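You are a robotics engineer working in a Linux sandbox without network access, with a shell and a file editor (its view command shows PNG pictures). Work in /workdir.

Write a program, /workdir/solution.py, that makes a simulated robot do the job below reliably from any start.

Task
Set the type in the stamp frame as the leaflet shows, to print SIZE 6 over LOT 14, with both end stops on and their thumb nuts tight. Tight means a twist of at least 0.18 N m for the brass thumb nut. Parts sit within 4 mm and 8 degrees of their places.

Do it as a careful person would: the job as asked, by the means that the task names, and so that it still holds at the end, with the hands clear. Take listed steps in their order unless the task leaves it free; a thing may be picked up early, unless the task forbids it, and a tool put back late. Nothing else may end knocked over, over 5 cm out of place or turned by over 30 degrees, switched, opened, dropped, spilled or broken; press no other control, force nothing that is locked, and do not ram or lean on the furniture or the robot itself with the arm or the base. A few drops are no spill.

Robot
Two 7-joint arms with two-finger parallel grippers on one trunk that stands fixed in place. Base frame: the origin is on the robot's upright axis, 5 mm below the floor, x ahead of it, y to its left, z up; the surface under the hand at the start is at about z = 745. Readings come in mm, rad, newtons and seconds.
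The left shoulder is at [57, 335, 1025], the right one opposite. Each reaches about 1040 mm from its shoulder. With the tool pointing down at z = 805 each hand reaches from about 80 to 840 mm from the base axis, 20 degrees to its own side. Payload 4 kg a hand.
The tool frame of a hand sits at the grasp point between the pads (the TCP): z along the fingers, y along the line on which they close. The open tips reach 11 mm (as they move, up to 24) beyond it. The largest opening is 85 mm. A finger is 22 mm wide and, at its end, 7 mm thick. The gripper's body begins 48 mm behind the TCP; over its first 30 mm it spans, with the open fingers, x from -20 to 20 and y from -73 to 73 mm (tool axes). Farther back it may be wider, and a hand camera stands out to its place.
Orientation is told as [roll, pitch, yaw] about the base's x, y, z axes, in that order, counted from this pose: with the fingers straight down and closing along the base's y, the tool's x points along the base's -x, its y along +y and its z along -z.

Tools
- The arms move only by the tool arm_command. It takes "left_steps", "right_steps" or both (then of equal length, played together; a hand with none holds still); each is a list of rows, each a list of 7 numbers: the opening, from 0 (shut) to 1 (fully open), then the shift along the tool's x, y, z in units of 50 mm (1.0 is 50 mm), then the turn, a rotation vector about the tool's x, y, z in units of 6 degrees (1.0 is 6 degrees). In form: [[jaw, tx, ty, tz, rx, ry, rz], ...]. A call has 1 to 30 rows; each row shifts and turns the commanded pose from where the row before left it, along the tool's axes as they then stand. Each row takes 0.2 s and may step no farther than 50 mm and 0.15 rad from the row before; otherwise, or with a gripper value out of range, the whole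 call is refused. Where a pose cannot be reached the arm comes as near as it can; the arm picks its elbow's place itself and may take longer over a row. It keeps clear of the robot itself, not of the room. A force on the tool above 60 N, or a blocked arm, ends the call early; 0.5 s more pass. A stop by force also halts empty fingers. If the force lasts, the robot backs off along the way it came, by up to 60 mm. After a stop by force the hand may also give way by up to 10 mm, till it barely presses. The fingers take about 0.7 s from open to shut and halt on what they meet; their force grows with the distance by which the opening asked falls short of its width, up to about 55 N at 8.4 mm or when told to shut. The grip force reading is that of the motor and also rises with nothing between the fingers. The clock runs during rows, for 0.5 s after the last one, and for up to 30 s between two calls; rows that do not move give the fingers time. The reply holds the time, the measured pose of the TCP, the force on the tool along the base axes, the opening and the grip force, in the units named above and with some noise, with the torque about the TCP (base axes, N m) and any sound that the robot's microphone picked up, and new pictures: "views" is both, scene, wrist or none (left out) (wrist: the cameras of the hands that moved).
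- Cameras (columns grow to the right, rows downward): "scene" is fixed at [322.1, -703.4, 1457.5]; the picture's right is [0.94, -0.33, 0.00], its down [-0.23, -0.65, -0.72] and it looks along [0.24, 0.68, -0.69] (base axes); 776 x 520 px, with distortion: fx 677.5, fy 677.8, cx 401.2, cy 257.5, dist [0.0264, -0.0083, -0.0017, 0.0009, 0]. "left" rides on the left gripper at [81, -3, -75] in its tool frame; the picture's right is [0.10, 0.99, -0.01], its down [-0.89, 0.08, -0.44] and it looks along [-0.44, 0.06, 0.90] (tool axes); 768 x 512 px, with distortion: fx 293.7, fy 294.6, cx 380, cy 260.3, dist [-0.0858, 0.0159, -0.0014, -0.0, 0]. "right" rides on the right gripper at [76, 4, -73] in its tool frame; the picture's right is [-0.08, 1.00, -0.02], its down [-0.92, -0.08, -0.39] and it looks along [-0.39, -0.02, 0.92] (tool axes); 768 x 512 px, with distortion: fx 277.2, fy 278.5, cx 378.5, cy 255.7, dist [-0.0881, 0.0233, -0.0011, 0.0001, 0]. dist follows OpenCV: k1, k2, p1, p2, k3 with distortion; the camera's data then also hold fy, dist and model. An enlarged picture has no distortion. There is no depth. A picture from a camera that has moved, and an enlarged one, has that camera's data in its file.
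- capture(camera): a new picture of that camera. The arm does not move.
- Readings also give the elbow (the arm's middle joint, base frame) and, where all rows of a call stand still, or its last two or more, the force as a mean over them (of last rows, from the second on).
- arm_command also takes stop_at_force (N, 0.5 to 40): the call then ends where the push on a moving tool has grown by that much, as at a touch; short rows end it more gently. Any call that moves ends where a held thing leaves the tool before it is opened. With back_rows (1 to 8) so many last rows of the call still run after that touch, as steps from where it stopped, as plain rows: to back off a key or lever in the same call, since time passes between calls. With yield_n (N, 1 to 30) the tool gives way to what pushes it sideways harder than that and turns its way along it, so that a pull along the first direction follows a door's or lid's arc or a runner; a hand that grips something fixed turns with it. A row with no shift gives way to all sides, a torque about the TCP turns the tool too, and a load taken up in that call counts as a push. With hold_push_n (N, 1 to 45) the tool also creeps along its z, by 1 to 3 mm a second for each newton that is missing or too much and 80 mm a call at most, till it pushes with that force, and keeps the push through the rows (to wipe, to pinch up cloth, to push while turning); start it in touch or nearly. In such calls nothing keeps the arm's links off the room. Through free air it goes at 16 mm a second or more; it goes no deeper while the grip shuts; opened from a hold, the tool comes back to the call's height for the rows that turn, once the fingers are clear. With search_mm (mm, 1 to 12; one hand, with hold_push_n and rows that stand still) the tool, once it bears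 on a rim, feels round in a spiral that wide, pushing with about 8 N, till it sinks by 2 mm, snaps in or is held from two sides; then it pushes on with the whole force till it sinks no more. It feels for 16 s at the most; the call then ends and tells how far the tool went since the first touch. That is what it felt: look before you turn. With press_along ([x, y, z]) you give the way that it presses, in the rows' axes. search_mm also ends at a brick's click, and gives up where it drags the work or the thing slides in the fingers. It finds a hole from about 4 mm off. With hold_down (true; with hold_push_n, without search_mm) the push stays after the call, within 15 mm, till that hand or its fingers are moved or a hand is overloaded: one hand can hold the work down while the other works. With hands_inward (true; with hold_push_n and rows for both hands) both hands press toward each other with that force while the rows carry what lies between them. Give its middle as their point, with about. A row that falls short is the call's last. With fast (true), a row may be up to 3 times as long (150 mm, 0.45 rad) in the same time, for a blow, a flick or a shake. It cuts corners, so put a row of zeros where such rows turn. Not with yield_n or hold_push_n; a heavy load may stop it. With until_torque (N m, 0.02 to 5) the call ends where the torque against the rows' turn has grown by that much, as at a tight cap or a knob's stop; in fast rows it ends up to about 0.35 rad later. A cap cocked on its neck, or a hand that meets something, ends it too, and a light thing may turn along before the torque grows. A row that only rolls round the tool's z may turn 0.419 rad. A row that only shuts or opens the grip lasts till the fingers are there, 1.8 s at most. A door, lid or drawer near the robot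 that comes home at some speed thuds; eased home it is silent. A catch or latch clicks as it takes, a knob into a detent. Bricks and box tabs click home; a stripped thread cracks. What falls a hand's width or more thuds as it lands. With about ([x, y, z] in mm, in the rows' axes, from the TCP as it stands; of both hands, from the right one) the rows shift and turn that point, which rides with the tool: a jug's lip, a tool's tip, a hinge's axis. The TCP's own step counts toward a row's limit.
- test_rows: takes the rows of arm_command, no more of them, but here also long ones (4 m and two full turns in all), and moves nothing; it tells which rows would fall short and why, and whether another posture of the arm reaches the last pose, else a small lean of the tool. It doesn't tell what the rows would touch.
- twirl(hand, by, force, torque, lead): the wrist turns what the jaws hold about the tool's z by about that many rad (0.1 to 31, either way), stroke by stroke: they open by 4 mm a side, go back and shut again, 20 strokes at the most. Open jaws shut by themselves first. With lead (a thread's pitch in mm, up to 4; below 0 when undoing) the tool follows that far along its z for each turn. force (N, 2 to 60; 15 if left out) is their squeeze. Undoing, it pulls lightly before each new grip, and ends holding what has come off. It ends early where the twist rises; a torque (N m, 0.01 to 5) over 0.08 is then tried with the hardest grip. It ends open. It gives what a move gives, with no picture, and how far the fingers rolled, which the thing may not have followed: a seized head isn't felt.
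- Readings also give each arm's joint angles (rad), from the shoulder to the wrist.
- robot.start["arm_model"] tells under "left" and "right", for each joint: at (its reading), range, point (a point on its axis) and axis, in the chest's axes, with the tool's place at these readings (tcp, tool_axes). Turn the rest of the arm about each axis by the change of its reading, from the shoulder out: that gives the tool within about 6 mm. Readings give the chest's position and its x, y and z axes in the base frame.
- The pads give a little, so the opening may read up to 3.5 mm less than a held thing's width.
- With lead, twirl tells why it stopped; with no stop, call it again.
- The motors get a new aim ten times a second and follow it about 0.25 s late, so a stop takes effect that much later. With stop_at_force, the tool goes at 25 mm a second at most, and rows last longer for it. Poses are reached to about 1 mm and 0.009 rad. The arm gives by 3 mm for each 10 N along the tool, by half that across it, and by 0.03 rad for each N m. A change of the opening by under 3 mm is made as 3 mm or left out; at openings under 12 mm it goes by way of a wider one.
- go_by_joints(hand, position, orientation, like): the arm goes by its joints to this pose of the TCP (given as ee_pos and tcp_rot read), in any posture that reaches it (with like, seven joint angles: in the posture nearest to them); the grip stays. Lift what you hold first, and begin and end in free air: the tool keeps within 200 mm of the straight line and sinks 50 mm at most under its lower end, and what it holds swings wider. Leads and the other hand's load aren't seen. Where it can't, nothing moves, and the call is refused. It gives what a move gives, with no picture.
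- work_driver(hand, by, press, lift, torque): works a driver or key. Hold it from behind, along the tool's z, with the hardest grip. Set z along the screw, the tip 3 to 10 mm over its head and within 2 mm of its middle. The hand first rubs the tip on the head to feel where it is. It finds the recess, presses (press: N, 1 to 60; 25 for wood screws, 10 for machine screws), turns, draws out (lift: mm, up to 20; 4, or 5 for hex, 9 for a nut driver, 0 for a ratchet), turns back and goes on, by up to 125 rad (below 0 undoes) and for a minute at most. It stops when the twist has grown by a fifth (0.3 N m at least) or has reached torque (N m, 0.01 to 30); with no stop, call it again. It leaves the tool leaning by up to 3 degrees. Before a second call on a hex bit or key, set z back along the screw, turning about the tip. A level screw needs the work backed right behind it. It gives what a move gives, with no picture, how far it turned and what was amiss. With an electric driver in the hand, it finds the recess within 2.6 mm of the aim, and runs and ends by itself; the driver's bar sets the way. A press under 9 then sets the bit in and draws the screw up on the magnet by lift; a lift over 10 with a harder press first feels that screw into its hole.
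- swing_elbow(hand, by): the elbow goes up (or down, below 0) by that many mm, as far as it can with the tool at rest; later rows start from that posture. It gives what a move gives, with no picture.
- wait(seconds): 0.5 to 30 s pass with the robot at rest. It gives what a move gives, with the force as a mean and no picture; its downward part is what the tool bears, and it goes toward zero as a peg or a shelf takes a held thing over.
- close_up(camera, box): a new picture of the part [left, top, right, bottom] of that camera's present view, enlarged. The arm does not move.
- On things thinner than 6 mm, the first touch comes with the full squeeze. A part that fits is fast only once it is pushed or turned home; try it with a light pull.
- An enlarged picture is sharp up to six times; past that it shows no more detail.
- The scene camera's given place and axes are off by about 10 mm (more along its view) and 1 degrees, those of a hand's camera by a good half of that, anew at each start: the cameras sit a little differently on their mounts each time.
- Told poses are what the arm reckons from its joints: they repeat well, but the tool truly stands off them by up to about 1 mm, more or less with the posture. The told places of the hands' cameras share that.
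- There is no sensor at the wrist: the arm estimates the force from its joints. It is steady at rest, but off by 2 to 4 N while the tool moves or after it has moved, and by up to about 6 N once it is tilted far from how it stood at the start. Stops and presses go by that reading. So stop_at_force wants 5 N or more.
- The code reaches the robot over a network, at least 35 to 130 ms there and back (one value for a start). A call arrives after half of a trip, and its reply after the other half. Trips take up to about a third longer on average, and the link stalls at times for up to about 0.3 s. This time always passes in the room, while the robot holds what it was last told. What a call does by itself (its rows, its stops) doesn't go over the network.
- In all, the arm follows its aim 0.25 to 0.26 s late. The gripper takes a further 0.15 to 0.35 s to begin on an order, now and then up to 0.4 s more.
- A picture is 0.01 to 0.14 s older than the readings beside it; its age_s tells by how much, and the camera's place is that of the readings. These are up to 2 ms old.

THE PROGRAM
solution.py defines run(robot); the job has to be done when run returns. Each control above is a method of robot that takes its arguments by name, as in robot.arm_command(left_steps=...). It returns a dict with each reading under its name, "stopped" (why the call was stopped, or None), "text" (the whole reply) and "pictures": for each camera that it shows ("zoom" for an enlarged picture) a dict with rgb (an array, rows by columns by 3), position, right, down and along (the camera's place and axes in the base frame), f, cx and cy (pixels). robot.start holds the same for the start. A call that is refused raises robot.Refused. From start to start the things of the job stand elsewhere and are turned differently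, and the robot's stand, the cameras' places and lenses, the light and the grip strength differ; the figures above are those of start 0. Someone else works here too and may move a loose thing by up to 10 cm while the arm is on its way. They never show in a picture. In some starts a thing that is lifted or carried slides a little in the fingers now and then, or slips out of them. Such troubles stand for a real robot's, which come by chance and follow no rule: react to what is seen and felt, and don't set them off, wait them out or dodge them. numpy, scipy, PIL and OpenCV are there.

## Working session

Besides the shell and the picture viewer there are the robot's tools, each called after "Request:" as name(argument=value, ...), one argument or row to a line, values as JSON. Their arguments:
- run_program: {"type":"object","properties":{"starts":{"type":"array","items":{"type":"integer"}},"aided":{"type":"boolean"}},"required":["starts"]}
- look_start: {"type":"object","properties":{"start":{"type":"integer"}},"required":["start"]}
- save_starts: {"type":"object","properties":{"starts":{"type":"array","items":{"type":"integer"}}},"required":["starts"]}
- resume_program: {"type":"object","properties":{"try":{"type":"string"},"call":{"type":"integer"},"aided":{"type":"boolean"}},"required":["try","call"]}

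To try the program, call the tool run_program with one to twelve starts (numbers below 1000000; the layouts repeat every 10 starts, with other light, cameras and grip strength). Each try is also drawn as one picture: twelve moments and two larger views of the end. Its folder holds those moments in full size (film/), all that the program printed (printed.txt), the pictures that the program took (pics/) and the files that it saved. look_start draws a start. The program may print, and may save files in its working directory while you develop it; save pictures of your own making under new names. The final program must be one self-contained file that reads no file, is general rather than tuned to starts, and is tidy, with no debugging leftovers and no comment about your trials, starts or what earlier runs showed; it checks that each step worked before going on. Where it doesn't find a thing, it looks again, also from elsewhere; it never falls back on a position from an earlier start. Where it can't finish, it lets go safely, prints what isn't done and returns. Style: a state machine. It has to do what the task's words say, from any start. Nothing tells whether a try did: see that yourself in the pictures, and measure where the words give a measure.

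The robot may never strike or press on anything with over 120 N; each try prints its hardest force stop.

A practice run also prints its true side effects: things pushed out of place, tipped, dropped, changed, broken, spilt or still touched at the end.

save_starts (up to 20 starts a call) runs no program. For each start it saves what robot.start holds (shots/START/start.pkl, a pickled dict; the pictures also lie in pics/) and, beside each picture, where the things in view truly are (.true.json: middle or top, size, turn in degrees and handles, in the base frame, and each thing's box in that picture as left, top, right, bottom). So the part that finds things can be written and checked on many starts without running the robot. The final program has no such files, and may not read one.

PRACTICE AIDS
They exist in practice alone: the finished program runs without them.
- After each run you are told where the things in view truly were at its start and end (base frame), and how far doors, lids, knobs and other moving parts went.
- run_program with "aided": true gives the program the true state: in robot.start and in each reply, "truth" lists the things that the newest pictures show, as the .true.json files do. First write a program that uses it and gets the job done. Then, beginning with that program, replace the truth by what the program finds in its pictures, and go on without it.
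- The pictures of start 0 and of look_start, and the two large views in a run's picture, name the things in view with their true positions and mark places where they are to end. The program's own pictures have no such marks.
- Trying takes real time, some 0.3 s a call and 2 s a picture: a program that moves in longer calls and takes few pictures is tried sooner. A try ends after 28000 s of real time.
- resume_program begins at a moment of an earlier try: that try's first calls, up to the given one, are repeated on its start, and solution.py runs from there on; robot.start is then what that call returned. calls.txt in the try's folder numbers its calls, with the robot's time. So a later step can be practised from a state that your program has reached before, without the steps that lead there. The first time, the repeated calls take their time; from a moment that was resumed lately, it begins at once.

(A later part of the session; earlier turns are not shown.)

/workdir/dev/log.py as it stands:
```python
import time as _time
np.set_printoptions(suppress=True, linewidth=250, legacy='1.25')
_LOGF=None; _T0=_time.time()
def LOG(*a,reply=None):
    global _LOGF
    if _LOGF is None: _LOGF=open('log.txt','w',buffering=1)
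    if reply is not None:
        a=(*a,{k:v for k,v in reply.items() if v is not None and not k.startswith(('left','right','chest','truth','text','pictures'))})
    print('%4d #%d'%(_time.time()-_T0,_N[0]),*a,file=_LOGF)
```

```bash
cd /workdir && ls dev runs | head -80 && wc -l dev/*.py && grep -c UNWOUND runs/019*/log.txt; cat dev/build.sh dev/short.sh
```

```text
dev:
a_geom.py
b_view.py
base.py
build.sh
c_arm.py
cal0.pkl
cal1.pkl
col.pkl
d_shape.py
data.py
e_fit.py
env.py
f_cal.py
frames.pkl
g_relief.py
h_find.py
i_scene.py
j_plan.py
k_job.py
log.py
meas.pkl
mont.py
pics.py
pts.pkl
scenes.pkl
short.sh
sub.py
t_cal.py
t_cal2.py
t_find.py
t_held.py
t_meas.py
t_plan.py
things.pkl
x_collect.py
x_drop.py
x_drop2.py
x_geo.py
x_nut.py
x_phys.py
x_phys2.py
x_reach.py
z_dev.py

runs:
002_start0
003_start0
004_start0
005_start1
005_start13
005_start16
005_start19
005_start2
005_start3
005_start4
005_start5
005_start6
005_start7
005_start8
005_start9
006_start0
007_start0
008_start0
009_start0
010_start0
011_start0
012_start0
013_start0
014_start1
014_start2
014_start3
014_start4
015_start0
015_start4
015_start5
015_start6
015_start7
015_start8
015_start9
    79 dev/a_geom.py
    94 dev/b_view.py
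    29 dev/base.py
   158 dev/c_arm.py
   287 dev/d_shape.py
    12 dev/data.py
   171 dev/e_fit.py
    72 dev/env.py
    78 dev/f_cal.py
    94 dev/g_relief.py
    96 dev/h_find.py
   179 dev/i_scene.py
   177 dev/j_plan.py
   436 dev/k_job.py
     9 dev/log.py
    16 dev/mont.py
    17 dev/pics.py
     2 dev/sub.py
    60 dev/t_cal.py
    33 dev/t_cal2.py
    22 dev/t_find.py
    17 dev/t_held.py
    52 dev/t_meas.py
    24 dev/t_plan.py
    34 dev/x_collect.py
    19 dev/x_drop.py
    25 dev/x_drop2.py
    52 dev/x_geo.py
    22 dev/x_nut.py
    37 dev/x_phys.py
     6 dev/x_phys2.py
    18 dev/x_reach.py
    50 dev/z_dev.py
  2477 total
runs/019_start21/log.txt:1
runs/019_start22/log.txt:0
runs/019_start23/log.txt:0
runs/019_start25/log.txt:1
runs/019_start29/log.txt:0
cd /workdir; cat dev/a_*.py dev/log.py dev/[b-k]_*.py dev/z_dev.py $1 > solution.py; python -c "import ast;ast.parse(open('solution.py').read())"
# one line per step of a run's log
grep -v -E "  mv |  zoom" /workdir/runs/$1/log.txt | python -c "
import sys,re
o=''
for l in sys.stdin:
    w=l.split()
    if len(w)<3 or not w[1].startswith('#'): o+='\n'+l.rstrip()[:200]; continue
    k=w[2]; r=re.sub(r'\s+',' ',' '.join(w[3:])).replace('[ ','[').replace(' ]',']')
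    if k=='plan': o+='\n%s %s %s'%(w[0],w[1],r.split('[[')[0].replace('True','T').replace('False','STAGE').replace('right','R').replace('left','L'))
    elif k in('SEARCH','SURVEY','INSPECT','RETIRE'): o+='\n%s %s %s %s'%(w[0],w[1],k,r)
    elif k=='pool': o+=' pool '+re.sub(r'array|[()\' ]','',r)[:56]+(' NONE' if 'False' in r else '')
    elif k=='width' and abs(float(w[4]))>0.3: o+=' w'+w[4]
    elif k=='held':
        v=[float(x) for x in re.findall(r'-?\d+\.\d*',r)]
        if v[0]<0.6 or max(map(abs,v[2:5]))>1.5 or max(map(abs,v[5:8]))>0.05: o+=' HELD '+r.split('abs')[0]
    elif k=='frame' and '[' not in w[3] and float(w[3])<0.55: o+=' FRAME'+w[3]
    elif k=='refit':
        v=[float(x) for x in re.findall(r'-?\d+\.\d*',r)]
        if v[0]<0.6 or v[1]<0.7 or max(map(abs,v[5:8]))>2: o+=' REFIT '+r
    elif k=='short' and abs(float(w[3]))>2: o+=' short'+w[3]
    elif k=='confirm':
        v=[float(x) for x in re.findall(r'-?\d+\.\d*',r)]
        if v[0]<0.6 or v[1]<0.6 or max(map(abs,v[2:4]))>1.2: o+=' CONF '+r
        elif 'nut' in r: o+=' z%s'%v[4]
    elif k=='way': o+=' way'+r
    elif k=='DROP': o+=' DROP'+r
    elif k=='twirl': o+=' tw('+('TQ ' if 'torque' in r else 'STOP ' if 'stopped' in r else '')+re.search(r'rolled.: ([-\d.]+)',r).group(1)+')'
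print(o)
"
grep -E "  mv .*stopped" /workdir/runs/$1/log.txt | sed -E "s/ q \[[^]]*\]//; s/, 't':.*//; s/; the commanded.*//" | cut -c1-230
```

```bash
cd /workdir && cat dev/a_geom.py dev/b_view.py dev/c_arm.py
```

```text
import enum
import functools
import itertools
from dataclasses import dataclass

import cv2
import numpy as np
from scipy import fft, ndimage, optimize, sparse
from scipy.spatial import KDTree
from scipy.spatial.transform import Rotation

# ---------------------------------------------------------------- geometry

X, Y, Z = np.eye(3)
TOOL_DOWN = np.diag([-1.0, 1.0, -1.0])


def unit(v):
    return v / np.maximum(np.linalg.norm(v, axis=-1, keepdims=True), 1e-12)


def wrap(angle):
    return (angle + np.pi) % (2 * np.pi) - np.pi


def turn(vector):
    """Rotation matrix of a rotation vector."""
    return cv2.Rodrigues(np.asarray(vector, float))[0]


def turn_vector(matrix):
    return Rotation.from_matrix(matrix).as_rotvec()


def swing(a, b):
    """Rotation vector of the shortest turn from direction a to direction b."""
    axis = np.cross(a, b)
    return unit(axis) * np.arctan2(np.linalg.norm(axis), a @ b)


def pose(position=(0, 0, 0), rotation=np.eye(3)):
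    T = np.eye(4)
    T[:3, :3], T[:3, 3] = rotation, position
    return T


def inverse(T):
    return pose(-T[:3, :3].T @ T[:3, 3], T[:3, :3].T)


def apply(T, points):
    return np.asarray(points, float) @ T[:3, :3].T + T[:3, 3]


def shifted(T, shift):
    return pose(T[:3, 3] + shift, T[:3, :3])


def gap(A, B):
    """Distance and angle between two poses."""
    return (np.linalg.norm(A[:3, 3] - B[:3, 3]),
            np.linalg.norm(turn_vector(A[:3, :3].T @ B[:3, :3])))


def nudge(x):
    """Small change of pose: a shift in mm and a turn in hundredths of a radian."""
    return pose(x[:3], turn(x[3:6] / 100))


def corners(low, high):
    return np.array(list(itertools.product(*zip(low, high))), float)


def box_surface(low, high, pitch):
    axes = [np.linspace(a, b, int((b - a) / pitch) + 2) for a, b in zip(low, high)]
    grid = np.stack(np.meshgrid(*axes), -1).reshape(-1, 3)
    return grid[((grid == low) | (grid == high)).any(1)]


# ---------------------------------------------------------------- pictures

class View:
    """A picture with its camera model; `mount` corrects the told pose, `cast` the colours."""

    def __init__(self, picture, mount=np.eye(4), cast=0):
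        self.rgb = np.ascontiguousarray(picture["rgb"])
        self.tone = np.log(cv2.GaussianBlur(self.rgb.astype(np.float32), (0, 0), 0.6) + 15) - np.float32(cast)
        self.size = np.array(self.rgb.shape[1::-1])
        self.focal = np.array([picture["f"], picture.get("fy", picture["f"])])
        self.centre = np.array([picture["cx"], picture["cy"]]) - 0.5
        self.dist = np.array(picture.get("dist", np.zeros(5)), float)
        axes = np.array([picture[name] for name in ("right", "down", "along")]).T
        self.told = pose(picture["position"], Rotation.from_matrix(axes).as_matrix())
        self.set_mount(mount)
        self.clear = np.pad(np.ones(self.size[::-1] - 8, np.uint8), 4)

    def set_mount(self, mount):
        self.pose = self.told @ mount
        self.eye = self.pose[:3, 3]

    def project(self, points):
        local = (np.asarray(points, float) - self.eye) @ self.pose[:3, :3]
        flat = local[..., :2] / np.maximum(local[..., 2:], 1.0)
        x, y = flat[..., 0], flat[..., 1]
        k1, k2, p1, p2, k3 = self.dist
        r2 = np.minimum(x * x + y * y, 4.0)
        radial = 1 + r2 * (k1 + r2 * (k2 + r2 * k3))
        bent = np.stack([x * radial + 2 * p1 * x * y + p2 * (r2 + 2 * x * x),
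                         y * radial + 2 * p2 * x * y + p1 * (r2 + 2 * y * y)], -1)
        return bent * self.focal + self.centre

    def mask_fingers(self, tool, opening, margin=2.0):
        """Mark the pixels that the hand's own fingers cover."""
        covered = np.pad(np.zeros(self.size[::-1] - 2, np.uint8), 1, constant_values=1)
        for piece in finger_pieces(opening):
            first, second = np.triu_indices(len(piece), 1)
            outline = self.project(apply(tool, np.linspace(piece[first], piece[second], 5).reshape(-1, 3)))
            cv2.fillConvexPoly(covered, cv2.convexHull(outline.astype(np.int32)), 1)
        size = 2 * round(margin * self.focal[0] / 110) + 1
        self.clear = 1 - cv2.dilate(covered, cv2.getStructuringElement(cv2.MORPH_ELLIPSE, (size, size)))

    def shows(self, points):
        ahead = unit(np.asarray(points) - self.eye) @ self.pose[:3, 2] > 0.47
        return ahead & (sample(self.clear, self.project(points)) > 0)

    def local_rays(self, pixels):
        bent = (np.asarray(pixels, float).reshape(-1, 1, 2) - self.centre) / self.focal
        flat = cv2.undistortPointsIter(bent, np.eye(3), self.dist, None, None,
                                       (cv2.TERM_CRITERIA_COUNT, 30, 0)).reshape(-1, 2)
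        return unit(np.c_[flat, np.ones(len(flat))])

    def rays(self, pixels):
        return self.local_rays(pixels) @ self.pose[:3, :3].T

    def on_level(self, pixels, z):
        rays = self.rays(pixels)
        return self.eye + rays * (z - self.eye[2]) / np.minimum(rays[:, 2:], -1e-3)


def sample(image, pixels):
    """Image values at an array of pixel positions of any shape."""
    flat = pixels.reshape(-1, 2).astype(np.float32)
    padded = np.resize(flat, (len(flat) // 256 + 1, 256, 2))
    values = cv2.remap(image, padded, None, cv2.INTER_LINEAR, borderMode=cv2.BORDER_REPLICATE)
    return values.reshape(-1, *image.shape[2:])[:len(flat)].reshape(*pixels.shape[:-1], *image.shape[2:])


def find_edges(view, points, tangents, reach):
    """Search across each projected edge point for the picture's nearest strong edge.

    Returns the pixels found, the normals (scaled to mm per pixel) and the edges' strengths.
    """
    pixels = view.project(points)
    along = unit(view.project(points + 0.5 * tangents) - pixels)
    normals = along[:, ::-1] * [1, -1]
    per_mm = view.focal[0] / ((points - view.eye) @ view.pose[:3, 2])
    span = np.maximum(reach * per_mm, 2.5)
    ticks = np.linspace(-1, 1, 33)
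    spread = np.maximum(0.5 * per_mm, 0.8)[:, None] * np.arange(-2, 3)
    grid = (pixels[:, None, None] + (span[:, None] * ticks)[:, :, None, None] * normals[:, None, None]
            + spread[:, None, :, None] * along[:, None, None])
    profile = sample(view.tone, grid).mean(2)
    slope = np.linalg.norm(ndimage.gaussian_filter1d(profile, max(1.0, 9 / np.median(span)), 1, 1, mode="nearest"), axis=2)
    slope *= 16 / span[:, None]
    before, here, after = slope[:, :-2], slope[:, 1:-1], slope[:, 2:]
    merit = (here >= before) * (here > after) * here / (here + 0.05) * np.exp(-ticks[1:-1] ** 2)
    rows, best = np.arange(len(points)), merit.argmax(1)
    before, here, after = before[rows, best], here[rows, best], after[rows, best]
    fine = np.clip(0.5 * (after - before) / np.maximum(2 * here - before - after, 1e-9), -1, 1)
    found = pixels + normals * (span * (ticks[best + 1] + fine / 16))[:, None]
    return found, normals / per_mm[:, None], here ** 2 / (here ** 2 + 0.025 ** 2)


# ---------------------------------------------------------------- arms

WIDE_OPEN = 85.0


class Arm:
    """One arm: its readings, its commanded pose and what it can reach."""

    def __init__(self, robot, name):
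        self.robot, self.name = robot, name
        self.side = 1.0 if name == "left" else -1.0
        self.mount, self.cast, self.out_of_reach = None, None, []
        self.read(robot.start)
        self.home, self.aim, self.opening = self.pose, self.pose, WIDE_OPEN
        model = robot.start["arm_model"][name]
        chest = pose(robot.start["chest position"], np.array(robot.start["chest axes"]).T)
        points, tcp = apply(chest, model["point"]), apply(chest, model["tcp"])
        self.shoulder, elbow, wrist = points[1], points[3], points[5]
        self.upper = np.linalg.norm(elbow - self.shoulder)
        self.fore = np.linalg.norm(wrist - elbow)
        self.hand = np.linalg.norm(tcp - wrist)
        self.roll_sign = np.sign(chest[:3, :3] @ model["axis"][6] @ self.pose[:3, 2])
        self.roll_zero = 0.0
        self.roll_zero = self.joints[6] - self.posture(self.pose, self.swivel())[2]

    def read(self, reply):
        rotation = Rotation.from_euler("xyz", reply[self.name + "_tcp_rot"]).as_matrix()
        self.pose = pose(reply[self.name + "_ee_pos"], rotation @ TOOL_DOWN)
        self.force = np.array(reply[self.name + "_ft_force"])
        self.width = reply[self.name + "_width"]
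        self.joints = reply[self.name + "_joint angles"]
        self.elbow = np.array(reply[self.name + "_elbow"])
        return reply

    def elbow_plane(self, T):
        wrist = T[:3, 3] - self.hand * T[:3, 2]
        along = unit(wrist - self.shoulder)
        outward = self.side * unit(np.cross(Z, along))
        return wrist, along, self.side * np.cross(along, outward), outward

    def swivel(self):
        _, _, up, outward = self.elbow_plane(self.pose)
        upper_arm = self.elbow - self.shoulder
        return np.arctan2(upper_arm @ outward, upper_arm @ up)

    def posture(self, T, swivel=0.4):
        """With the tool at T: spare reach, the wrist's bend and roll, and how far it bends inward."""
        wrist, along, up, outward = self.elbow_plane(T)
        span = np.linalg.norm(wrist - self.shoulder)
        ahead = (span ** 2 + self.upper ** 2 - self.fore ** 2) / (2 * span)
        aside = np.sqrt(max(self.upper ** 2 - ahead ** 2, 0.0))
        elbow = self.shoulder + ahead * along + aside * (np.cos(swivel) * up + np.sin(swivel) * outward)
        forearm = unit(wrist - elbow) @ T[:3, :3]
        roll = wrap(self.roll_zero - self.roll_sign * np.arctan2(forearm[1], forearm[0]))
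        inward = unit(np.cross(np.cross(wrist - elbow, self.shoulder - elbow), wrist - elbow))
        return self.upper + self.fore - span, np.arccos(forearm[2]), roll, inward @ T[:3, 2]

    def between(self, A, B, step, roll):
        """Poses from A to B, turning the way round that keeps the last joint in its range."""
        lean = swing(A[:3, 2], B[:3, 2])
        twist = turn_vector((turn(lean) @ A[:3, :3]).T @ B[:3, :3])[2]
        shift = B[:3, 3] - A[:3, 3]
        options = []
        for angle in (twist, twist - np.copysign(2 * np.pi, twist)):
            count = int(max(np.linalg.norm(shift) / step, np.hypot(np.linalg.norm(lean), angle) / 0.145)) + 1
            poses = [pose(A[:3, 3] + t * shift, turn(t * lean) @ A[:3, :3] @ turn(t * angle * Z))
                     for t in np.arange(1, count + 1) / count]
            end = np.unwrap([roll] + [self.posture(T, self.swivel())[2] for T in poses])[-1]
            options.append((abs(end) + 0.05 * abs(angle), poses, end))
            if abs(end) < 2.9:
                break
        return min(options, key=lambda option: option[0])[1:]

    def strain(self, T):
        """How awkward a tool pose is: 0 where it is easy, infinite where it is out of reach."""
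        if any(np.less(gap(T, missed), (50, 0.5)).all() for missed in self.out_of_reach):
            return np.inf
        spare, bend, roll, inward = self.posture(T)
        own_side = (T[:3, 3] - self.hand * T[:3, 2]) @ (0.6, self.side, 0)
        margins = np.array([(spare - 14) / 40, (480 - spare) / 60, min(bend - 0.35, inward - 0.15) / 0.3,
                            (2.0 - bend) / 0.2, (2.8 - abs(roll)) / 0.4, (own_side + 50) / 100])
        return np.sum(np.maximum(1 - margins, 0) ** 2) if margins.min() > 0 else np.inf

    def path(self, targets, step=45.0):
        poses, roll = [self.aim], self.joints[6]
        for target in targets:
            more, roll = self.between(poses[-1], target, step, roll)
            poses += more
        return poses

    def rows(self, poses):
        steps = [inverse(A) @ B for A, B in zip(poses, poses[1:])]
        return [[float(v) for v in (self.opening / WIDE_OPEN, *S[:3, 3] / 50, *np.degrees(turn_vector(S[:3, :3])) / 6)]
                for S in steps]

    def move(self, *targets, opening=None, step=45.0, rest=0, **options):
        """Go through the targets; tells whether the tool got to the last of them."""
        if opening is not None:
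            self.opening = opening
        poses = self.path(targets, step)
        rows = self.rows(poses + poses[-1:] * rest)
        for first in range(0, len(rows), 30):
            reply = self.read(self.robot.arm_command(**{self.name + "_steps": rows[first:first + 30]}, **options))
            if reply["stopped"]:
                break
        distance, angle = gap(self.pose, poses[-1])
        LOG('  mv',self.name[0],len(rows),poses[-1][:3,3].round(1),'err',(self.pose[:3,3]-poses[-1][:3,3]).round(1),round(angle,3),'F',self.force,'w',self.width,'q',self.joints[4:],options or '',reply=reply)
        arrived = not reply["stopped"] and distance < 7 and angle < 0.05
        self.aim = poses[-1] if arrived and distance < 2.5 and angle < 0.025 else self.pose
        return arrived

    def shift(self, way, **options):
        return self.move(shifted(self.aim, way), **options)

    def steer(self, target, **options):
        """Go to a pose nearby, making up for what the tool lags behind its aim."""
        return self.move(self.aim @ inverse(self.pose) @ target, **options)

    def settle(self, target):
        """Bring the tool onto a pose nearby as exactly as the arm allows."""
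        for _ in range(3):
            distance, angle = gap(self.pose, target)
            if distance < 0.4 and angle < 0.008:
                break
            self.steer(target)

    def unwind(self):
        """If the wrist has flipped over, go back to the posture of the start."""
        if self.joints[5] < 0.1 or abs(self.joints[4]) > 2.2:
            self.move(pose(self.home[:3, 3], self.aim[:3, :3]))
            position, orientation, joints = (self.robot.start[self.name + key]
                                             for key in ("_ee_pos", "_tcp_rot", "_joint angles"))
            self.read(self.robot.go_by_joints(hand=self.name, position=position, orientation=orientation, like=joints))
            LOG('UNWOUND',self.joints)
            self.aim = self.pose

    def set_opening(self, opening):
        self.move(self.aim, opening=opening, rest=1)

    def picture(self):
        return self.robot.capture(camera=self.name)["pictures"][self.name]

    def view_of(self, picture, tool):
        view = View(picture, self.mount, self.cast)
        view.mask_fingers(tool, self.width)
        return view

    def look(self):
        return self.view_of(self.picture(), self.pose)

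    def look_closely(self, view, points):
        """An enlarged picture of the points, which the present view shows."""
        pixels = view.project(points)
        box = np.clip([pixels.min(0) - 15, pixels.max(0) + 15], 0, view.size).ravel()
        reply = self.robot.close_up(camera=self.name, box=[int(v) for v in box])
        return self.view_of(reply["pictures"]["zoom"], self.pose)
```

```bash
cd /workdir && cat dev/k_job.py
```

```text
# ---------------------------------------------------------------- the job

# Tool poses for the left hand (x, y, z, yaw, lean), mirrored for the right one.
SURVEY = [(500, 300, 970, 0.15, 0.15), (690, 330, 970, 0.2, -0.1), (690, 90, 970, -0.15, -0.1),
          (430, 70, 950, -0.3, -0.25), (560, 40, 990, 1.5, 0), (660, 220, 990, 3.0, 0), (560, 380, 990, 4.4, 0)]
PARKED = (390, 450, 1010, 0.8, 0)
TOUCH = 8.0            # N
BOARD = 9.0            # how thick the boards on the table may be
THREAD_PITCH = 1.0
NUT_TORQUE = 0.4       # N m; the wrist's estimate is rough, so well over the 0.18 asked for
TRIES_PER_PART = 14
SURVEYS = 4


class State(enum.Enum):
    SURVEY, SEARCH, CHOOSE, MAKE_ROOM, APPROACH, GRASP, CARRY, PUT_ASIDE, SET, CHECK, TIGHTEN, INSPECT, RETIRE, END = range(14)


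def mirrored(arm, x, y, z, yaw, lean):
    return pose((x, y * arm.side, z), turn(yaw * arm.side * Z) @ turn(lean * Y) @ TOOL_DOWN)


class Job:
    """The state machine: each state is a method of the same name that returns the next state."""

    def __init__(self, robot):
        self.robot = robot
        self.arms = [Arm(robot, "left"), Arm(robot, "right")]
        self.arm = self.arms[1]
        self.scene = self.part = self.plan = None
        self.holding = False
        self.frame_in_doubt = False
        self.features = np.zeros((0, 3))
        self.surveys = 0

    def run(self):
        state = State.SURVEY
        while state is not State.END:
            LOG(state.name, self.part and self.part.shape.name)
            try:
                state = getattr(self, state.name.lower())()
            except self.robot.Refused as refusal:
                print("A call was refused:", refusal)
                state = State.END if state is State.RETIRE else State.RETIRE
        undone = [part.shape.name for part in self.scene.parts if not part.done] if self.scene else ["everything"]
        print("Not done: " + ", ".join(undone) if undone else "SIZE 6 over LOT 14 is set and both nuts are tight.")

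    # ---- moving about

    def use(self, arm):
        if arm is not self.arm:
            self.park()
            self.arm = arm

    def park(self):
        self.travel(mirrored(self.arm, *PARKED))

    def raised(self, T):
        return shifted(T, max(self.scene.table + HOVER - T[2, 3], 0) * Z)

    def travel(self, target, **options):
        """Go up, then over to the target, keeping clear of the leaflet."""
        if self.scene is None:
            return self.arm.move(target, rest=1, **options)
        start = self.raised(self.arm.aim)
        if gap(start, self.arm.aim)[0] > 15 and not self.arm.move(start, step=25) and self.holding:
            return False
        ways = [[target]] + [[shifted(start, back), shifted(target, back), target]
                             for back in ((-70, 0, 0), (-150, 0, 0), (-60, 70 * self.arm.side, 0), (-230, 0, 0))]

        def room(way):
            return min(clearances(self.scene.leaflet, T, 30, WIDE_OPEN).min(initial=25) for T in self.arm.path(way))

        width = self.arm.width
        arrived = self.arm.move(*max(ways, key=lambda way: room(way) + 4 * (len(way) == 1)), rest=1, **options)
        if not arrived and (self.arm.width > 0.6 * width or not self.holding):
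            self.arm.out_of_reach.append(target)
            self.arm.unwind()
        return arrived

    def lower(self, target):
        """Go gently down to the target; gives by how much the tool stays above it."""
        self.arm.steer(target, step=4, stop_at_force=TOUCH)
        return self.arm.pose[2, 3] - target[2, 3]

    def release(self):
        self.arm.set_opening(min(max(self.plan.width, self.arm.width) + JAW_ROOM, WIDE_OPEN))
        self.holding = False
        self.arm.move(self.raised(self.arm.aim), step=25, rest=1)

    def look_around(self, point, count):
        """Views of a point from well-spread sides, by the arm that is nearer to it."""
        self.use(min(self.arms, key=lambda arm: np.linalg.norm(arm.shoulder - point) - 90 * (arm is self.arm)))
        options = []
        for lean, yaw in itertools.product([0 * Z, *0.3 * ring(8), *0.55 * ring(8)], np.radians(range(0, 360, 45))):
            rotation = turn(lean) @ turn(yaw * Z) @ TOOL_DOWN
            T = pose((*point[:2], self.scene.table) - 165 * rotation[:, 2], rotation)
            if self.arm.strain(T) < 0.3 and clearances(self.scene.leaflet, T, 30, WIDE_OPEN).min(initial=25) > 15:
                options.append(T)
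        if not options:
            return []
        eyes = np.array([apply(T, (80, 0, -75)) for T in options])
        chosen = [np.argmin([gap(T, self.arm.pose)[1] for T in options])]
        while len(chosen) < min(count, len(options)):
            chosen.append(KDTree(eyes[chosen]).query(eyes)[0].argmax())
        views = []
        for T in sorted((options[i] for i in chosen), key=lambda T: -self.arm.posture(T)[2] * self.arm.joints[6]):
            self.travel(T, opening=WIDE_OPEN)
            views.append(self.arm.look())
        return views

    # ---- the held part

    def still_held(self):
        self.holding = self.arm.width > 0.6 * self.plan.width
        self.part.pose = self.arm.pose @ inverse(self.plan.grasp)
        return self.holding

    def see_held(self, view):
        """Measure how the part sits in the fingers; tells whether it could be seen there."""
        shape, tool = self.part.shape, self.arm.pose
        expected = tool @ inverse(self.plan.grasp)
        zoom = self.arm.look_closely(view, apply(expected, 1.3 * shape.surface))
        zoom.clear[4:-4, 4:-4] = 1  # the pads hide nothing that lies between them
        LOG('  zoom',_rec_zoom(self,zoom))
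        T, score = fit_held(shape, expected, tool[:3, 1], zoom)
        LOG('  held',round(score,2),round(score,2),((T[:3,3]-expected[:3,3])@tool[:3,:3]).round(1),(turn_vector(T[:3,:3]@expected[:3,:3].T)@tool[:3,:3]).round(3))
        if score < 0.5:
            return False
        held = inverse(tool) @ T
        squaring = swing(held[:3, :3] @ shape.face(held[1, :3]), Y)
        if np.linalg.norm(squaring) < (0.2 if abs(self.arm.width - self.plan.width) < 0.6 else 0.06):
            held = pose(held[:3, 3], turn(squaring) @ held[:3, :3])
        self.plan.grasp, self.part.pose = inverse(held), tool @ held
        return True

    def seat_error(self, part):
        """How far a part is from its seat, in the frame's axes, and by what angle it is turned."""
        T = inverse(self.scene.frame_pose) @ part.pose
        return T[:3, 3] - part.seat[:3, 3], part.shape.angle_between(T[:3, :3], part.seat[:3, :3])

    def in_seat(self, part, tolerance):
        if part.lost:
            return False
        error, angle = self.seat_error(part)
        return (np.hypot(*error[:2]) < tolerance and angle < 0.06 + tolerance / 45
                and error[2] < (11 if part.shape.name == NUT else 3))

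    def confirm(self, part, views, tolerance):
        """See whether a part is in its seat, and note it."""
        scene, shape = self.scene, part.shape
        solids = scene.solids(part.pose[:3, 3], part)
        if shape.name == NUT:
            fits = [fit(shape, shifted(scene.frame_pose @ part.seat, rise * Z), views, (2, 1.5, 1), FREE[[2]], solids)
                    for rise in (0, 3, 6, 9, 12)]
            T, share = max(fits, key=lambda option: option[1])
        else:
            T, share = fit(shape, scene.frame_pose @ part.seat, views, (4, 2.5, 1.5, 1), LEVEL[[0, 1, 3]], solids)
        score = merit(shape, T, share, views, solids)
        part.lost = share < 0.45 or score < (0.3 if part.seated else 0.5)
        if not part.lost:
            part.pose = T
        LOG('  confirm',shape.name,round(share,2),round(score,2),self.seat_error(part)[0].round(1),round(self.seat_error(part)[1],3))
        part.seated = self.in_seat(part, tolerance)
        return part.seated

    def find_lost(self, views, low, high):
        """Look for the parts in an area, first in their seats if that is where they last were."""
        for part in self.scene.parts:
            if part.lost and part.pose is not None and np.linalg.norm(self.seat_error(part)[0]) < 12:
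                self.confirm(part, nearest_views(views, part.pose[:3, 3], 3), 3.0)
        relief = self.scene.find_parts(views, low, high)
        for part in self.scene.parts:
            part.seated = part.seated or self.in_seat(part, 3.0)
        return relief

    # ---- the states

    def survey(self):
        """Look over the whole table with both hands; find the frame, the parts and the obstacles."""
        if self.surveys == SURVEYS:
            return State.RETIRE
        aside = self.surveys * np.array((-15, 25 * (-1) ** self.surveys, 0))
        self.surveys += 1
        views = []
        for arm in self.arms:
            self.use(arm)
            pictures, tools = [], []
            for place in SURVEY:
                self.travel(shifted(mirrored(arm, *place), aside), opening=WIDE_OPEN)
                pictures.append(arm.picture())
                tools.append(arm.pose)
            if self.scene is None:
                arm.mount, arm.cast, features = calibrate(pictures, tools, arm.width)
                self.features = np.r_[self.features, features]
            views += map(arm.view_of, pictures, tools)
        if not self.scene or not self.scene.refit_frame(nearest_views(views, self.scene.frame_pose[:3, 3], 6)):
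            T, share, scale = find_frame(views, (self.scene.scale,) if self.scene else (0.94, 1.0, 1.06))
            LOG('frame',T[:3,3],share,scale)
            if share < 0.45 and self.scene is None:
                return State.SURVEY
            if self.scene is None:
                self.scene = Scene(T, scale)
                self.scene.leaflet = leaflet_points(self.features, views, self.scene.table)
            if share >= 0.45:
                self.scene.put_frame(T)
        self.scene.map_clutter(self.find_lost(views, ROOM_LOW, ROOM_HIGH))
        return State.CHOOSE

    def search(self):
        """Look again, from several sides, where the part was last known to be."""
        self.part.lost, point = True, self.part.pose[:3, 3]
        views = self.look_around(point, 5)
        at_frame = self.scene.over_frame(point, 40)
        if at_frame and not self.scene.refit_frame(views):
            return State.SURVEY
        self.find_lost(views, point[:2] - 220, point[:2] + 220)
        self.frame_in_doubt |= at_frame and not self.part.seated
        return State.CHOOSE

    def choose(self):
        """Take the next part in the leaflet's order, or what lies in its way, and plan its next move."""
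        scene = self.scene
        part = next((part for part in scene.parts if not part.done), None)
        if part is None:
            return State.INSPECT
        if part.lost:
            return State.SURVEY
        self.surveys = 0
        littered = any(scene.over_frame(other.pose[:3, 3], 0) for other in scene.loose_parts())
        if self.frame_in_doubt and part.shape.name != NUT and not littered:
            return State.INSPECT
        blocker = None if part.seated else scene.in_the_way(part)
        self.part = blocker or part
        self.part.tries += 1
        if self.part.tries > TRIES_PER_PART:
            return State.RETIRE
        if part.seated:
            return State.TIGHTEN
        self.part.seated = False
        self.plan = Planner(scene, self.arms, self.part).plan(aside=blocker is not None)
        if self.plan: LOG(' plan',self.part.shape.name,self.plan.arm.name,self.plan.final,round(self.plan.cost,1),round(self.plan.width,2),self.plan.grasp[:3,2:].T.round(2).tolist())
        return State.APPROACH if self.plan else State.MAKE_ROOM

    def make_room(self):
        """Where the fingers have no room, put a loose neighbour aside or draw the part out into the open."""
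        part = self.part
        for neighbour in self.scene.neighbours(part):
            self.plan = Planner(self.scene, self.arms, neighbour).plan(aside=True)
            if self.plan:
                self.part = neighbour
                return State.APPROACH
        plan = Planner(self.scene, self.arms, part).drag()
        if plan:
            self.use(plan.arm)
            tool = part.pose @ plan.grasp
            if self.travel(self.raised(tool), opening=0.0) and 0.5 < self.lower(shifted(tool, -5 * Z)) < 9:
                self.arm.shift(plan.goal[:3, 3] - part.pose[:3, 3], step=2, hold_push_n=TOUCH)
                part.pose = plan.goal
        return State.SEARCH

    def approach(self):
        """Come over the part and see, twice on the way down, that it still lies there."""
        part, plan = self.part, self.plan
        self.use(plan.arm)
        planned = part.pose
        if not self.travel(self.raised(planned @ plan.grasp), opening=plan.width + JAW_ROOM):
            return State.CHOOSE
        view = self.arm.look()
        if not self.scene.refit(part, [view]):
            return State.SEARCH
        if part.shape.name in (STOP, NUT) and not part.way_known:
            zoom = self.arm.look_closely(view, apply(part.pose, part.shape.surface))
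            LOG('  zoom',_rec_zoom(self,zoom,'way'))
            part.pose, part.way_known = true_way_round(part.shape, part.pose, zoom), True
        if gap(part.pose, planned)[0] > 3 or part.shape.angle_between(part.pose[:3, :3], planned[:3, :3]) > 0.1:
            return State.CHOOSE
        self.arm.move(shifted(part.pose @ plan.grasp, 24 * Z), step=20, rest=1)
        return State.GRASP if self.scene.refit(part, [self.arm.look()]) else State.SEARCH

    def grasp(self):
        part, plan, arm = self.part, self.plan, self.arm
        if self.lower(part.pose @ plan.grasp) > 3.5:
            arm.move(self.raised(arm.aim), step=25)
            return State.SEARCH
        arm.set_opening(0.0)
        LOG('  width',arm.width,round(arm.width-plan.width,2))
        if not -7 < arm.width - plan.width < 3:
            self.scene.empty_places += [part.pose[:3, 3]] * (arm.width < 3 and part.tries > 1)
            self.release()
            return State.SEARCH
        plan.grasp, self.holding = inverse(part.pose) @ arm.pose, True
        return State.CARRY

    def carry(self):
        plan = self.plan
        goal = self.scene.frame_pose @ plan.goal if plan.final else plan.goal
        arrived = self.travel(self.raised(goal @ plan.grasp))
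        if not self.still_held():
            return State.SEARCH
        if not arrived:
            self.part.pose = goal
            return self.replan(aside=True)
        return State.SET if plan.final else State.PUT_ASIDE

    def replan(self, aside):
        """Find a place for the part as it now sits in the fingers."""
        self.part.tries += 1
        held = Plan(self.arm, self.plan.grasp, self.plan.width)
        plan = Planner(self.scene, [self.arm] if not aside else self.arms, self.part).plan(held, aside)
        if plan is None or self.part.tries > TRIES_PER_PART:
            return State.RETIRE
        self.plan = plan
        return State.CARRY

    def put_aside(self):
        """Put the part on a bare place, from where it can be taken better."""
        part, plan, arm = self.part, self.plan, self.arm
        self.see_held(arm.look())
        arm.move(shifted(plan.goal @ plan.grasp, 25 * Z), step=20)
        if self.lower(plan.goal @ plan.grasp) > BOARD + 5 and self.still_held():
            self.scene.clutter = np.r_[self.scene.clutter, plan.goal[None, :3, 3]]
            return self.replan(aside=True)
        if self.still_held():
            self.release()
            part.pose = levelled(part.pose)
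            if not quarter_turns(part.shape, part.pose[:3, :3]) and self.scene.refit(part, [arm.look()]):
                return State.CHOOSE
        return State.SEARCH

    def set(self):
        """Lower the part into its channel or onto its stud; type is then slid up to its neighbour."""
        part, plan, arm, scene = self.part, self.plan, self.arm, self.scene
        on_stud = part.shape.name in (STOP, NUT)
        back = 0.0 if on_stud else 3.5
        entry = (STUD_TOP if on_stud else RAIL_TOP) * scene.scale - part.shape.bottom(part.seat)

        def tool(along, up):
            return scene.frame_pose @ shifted(plan.goal, (along, 0, up)) @ plan.grasp

        for height in (entry + (8 if on_stud else 19), entry + 3):
            view = arm.look()
            if not self.still_held():
                return State.SEARCH
            if not self.see_held(view) or not scene.refit_frame([view], part.shape.solids(part.pose)):
                return self.replan(aside=True)
            if Planner(scene, [arm], part).cost(arm, tool(-1, 1), plan.width, 1) == np.inf:
                return self.replan(aside=True)
            arm.steer(tool(-back, height), step=10)
        arm.settle(tool(-back, entry + 3))
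        short = self.lower(tool(-back, entry - 8 if part.shape.name == NUT else -0.5))
        LOG('  short',round(short,1))
        if not self.still_held():
            self.release()
            return State.CHECK
        if short > 4:
            arm.move(self.raised(arm.aim), step=20)
            self.frame_in_doubt = True
            return self.replan(aside=part.tries % 3 == 0)
        if not on_stud:
            miss = (tool(1.0, 0)[:3, 3] - arm.pose[:3, 3]) @ scene.frame_pose[:3, 0]
            arm.shift(miss * scene.frame_pose[:3, 0], step=1.5)
            LOG('  slid',((arm.pose[:3,3]-tool(0,0)[:3,3])@scene.frame_pose[:3,:3]).round(1))
        self.still_held()
        self.release()
        return State.CHECK

    def check(self):
        view = self.arm.look()
        self.scene.refit_frame([view], self.part.shape.solids(self.part.pose))
        self.confirm(self.part, [view], 1.8 if self.part.tries < 5 else 3.0)
        self.frame_in_doubt |= self.part.shape.name == LINES[-1][1][-1]
        return State.SEARCH if self.part.lost else State.CHOOSE

    def tighten(self):
        """Run the nut down its stud by a few turns, or, once it is down, twist it tight."""
        part, scene = self.part, self.scene
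        width = 2 * part.shape.half[0] + 1
        grasps = [pose(part.pose[:3, 3] + (tip_depth(width) + 0.3) * Z, turn(yaw * Z) @ TOOL_DOWN)
                  for yaw in np.radians(range(0, 360, 15))]
        arm, tool = min(itertools.product(self.arms, grasps), key=lambda option: (
            option[0].strain(self.raised(option[1])) + 0.5 * (option[0] is not self.arm)
            + 0.1 * abs(option[0].posture(option[1])[2] - option[0].joints[6])))
        self.use(arm)
        self.plan = Plan(arm, inverse(part.pose) @ tool, width)
        self.travel(self.raised(tool), opening=width + JAW_ROOM + 3)
        view = arm.look()
        if not scene.refit_frame([view]) or not self.confirm(part, [view], 3.0):
            return State.SEARCH
        tool[:3, 3] = part.pose[:3, 3] + (tip_depth(width) + 0.3) * Z
        arm.move(shifted(tool, 14 * Z), step=20)
        if self.lower(tool) > 2.5:
            return State.CHOOSE
        arm.settle(tool)
        stops = []
        for angle in (2 * np.pi * (self.seat_error(part)[0][2] / THREAD_PITCH + 1.5), 1.0):
            reply = arm.read(self.robot.twirl(hand=arm.name, by=float(np.clip(angle, 1, 31)),
                                              lead=THREAD_PITCH, torque=NUT_TORQUE))
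            LOG('  twirl',(arm.pose[:3,3]-tool[:3,3]).round(1),arm.force,reply=reply)
            stops.append("torque" in (reply["stopped"] or ""))
            if not stops[-1]:
                break
        arm.aim, arm.opening = arm.pose, arm.width
        arm.move(self.raised(arm.aim), step=25, rest=1)
        view = arm.look()
        scene.refit_frame([view])
        part.tight = self.confirm(part, [view], 3.0) and all(stops) and self.seat_error(part)[0][2] < 2.0
        return State.SEARCH if part.lost else State.CHOOSE

    def inspect(self):
        """Look the frame over: before the stops go on, after a mishap and at the end."""
        scene, self.frame_in_doubt = self.scene, False
        finished = all(part.done for part in scene.parts)
        views = self.look_around(scene.frame_pose[:3, 3], 4)
        scene.refit_frame(views)
        for part in scene.parts:
            if part.seated and not self.confirm(part, nearest_views(views, part.pose[:3, 3], 4), 3.5):
                part.lost = True
                if not finished:
                    self.part = part
                    return State.SEARCH
        return State.RETIRE if finished else State.CHOOSE

    def retire(self):
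        """Put down whatever is held and take the hands clear."""
        if self.holding and self.still_held():
            self.lower(shifted(self.arm.pose, (self.scene.table - self.part.shape.bottom(self.part.pose)) * Z))
            self.release()
        self.park()
        for arm in self.arms:
            arm.move(arm.home)
        return State.END


def run(robot):
    Job(robot).run()
```

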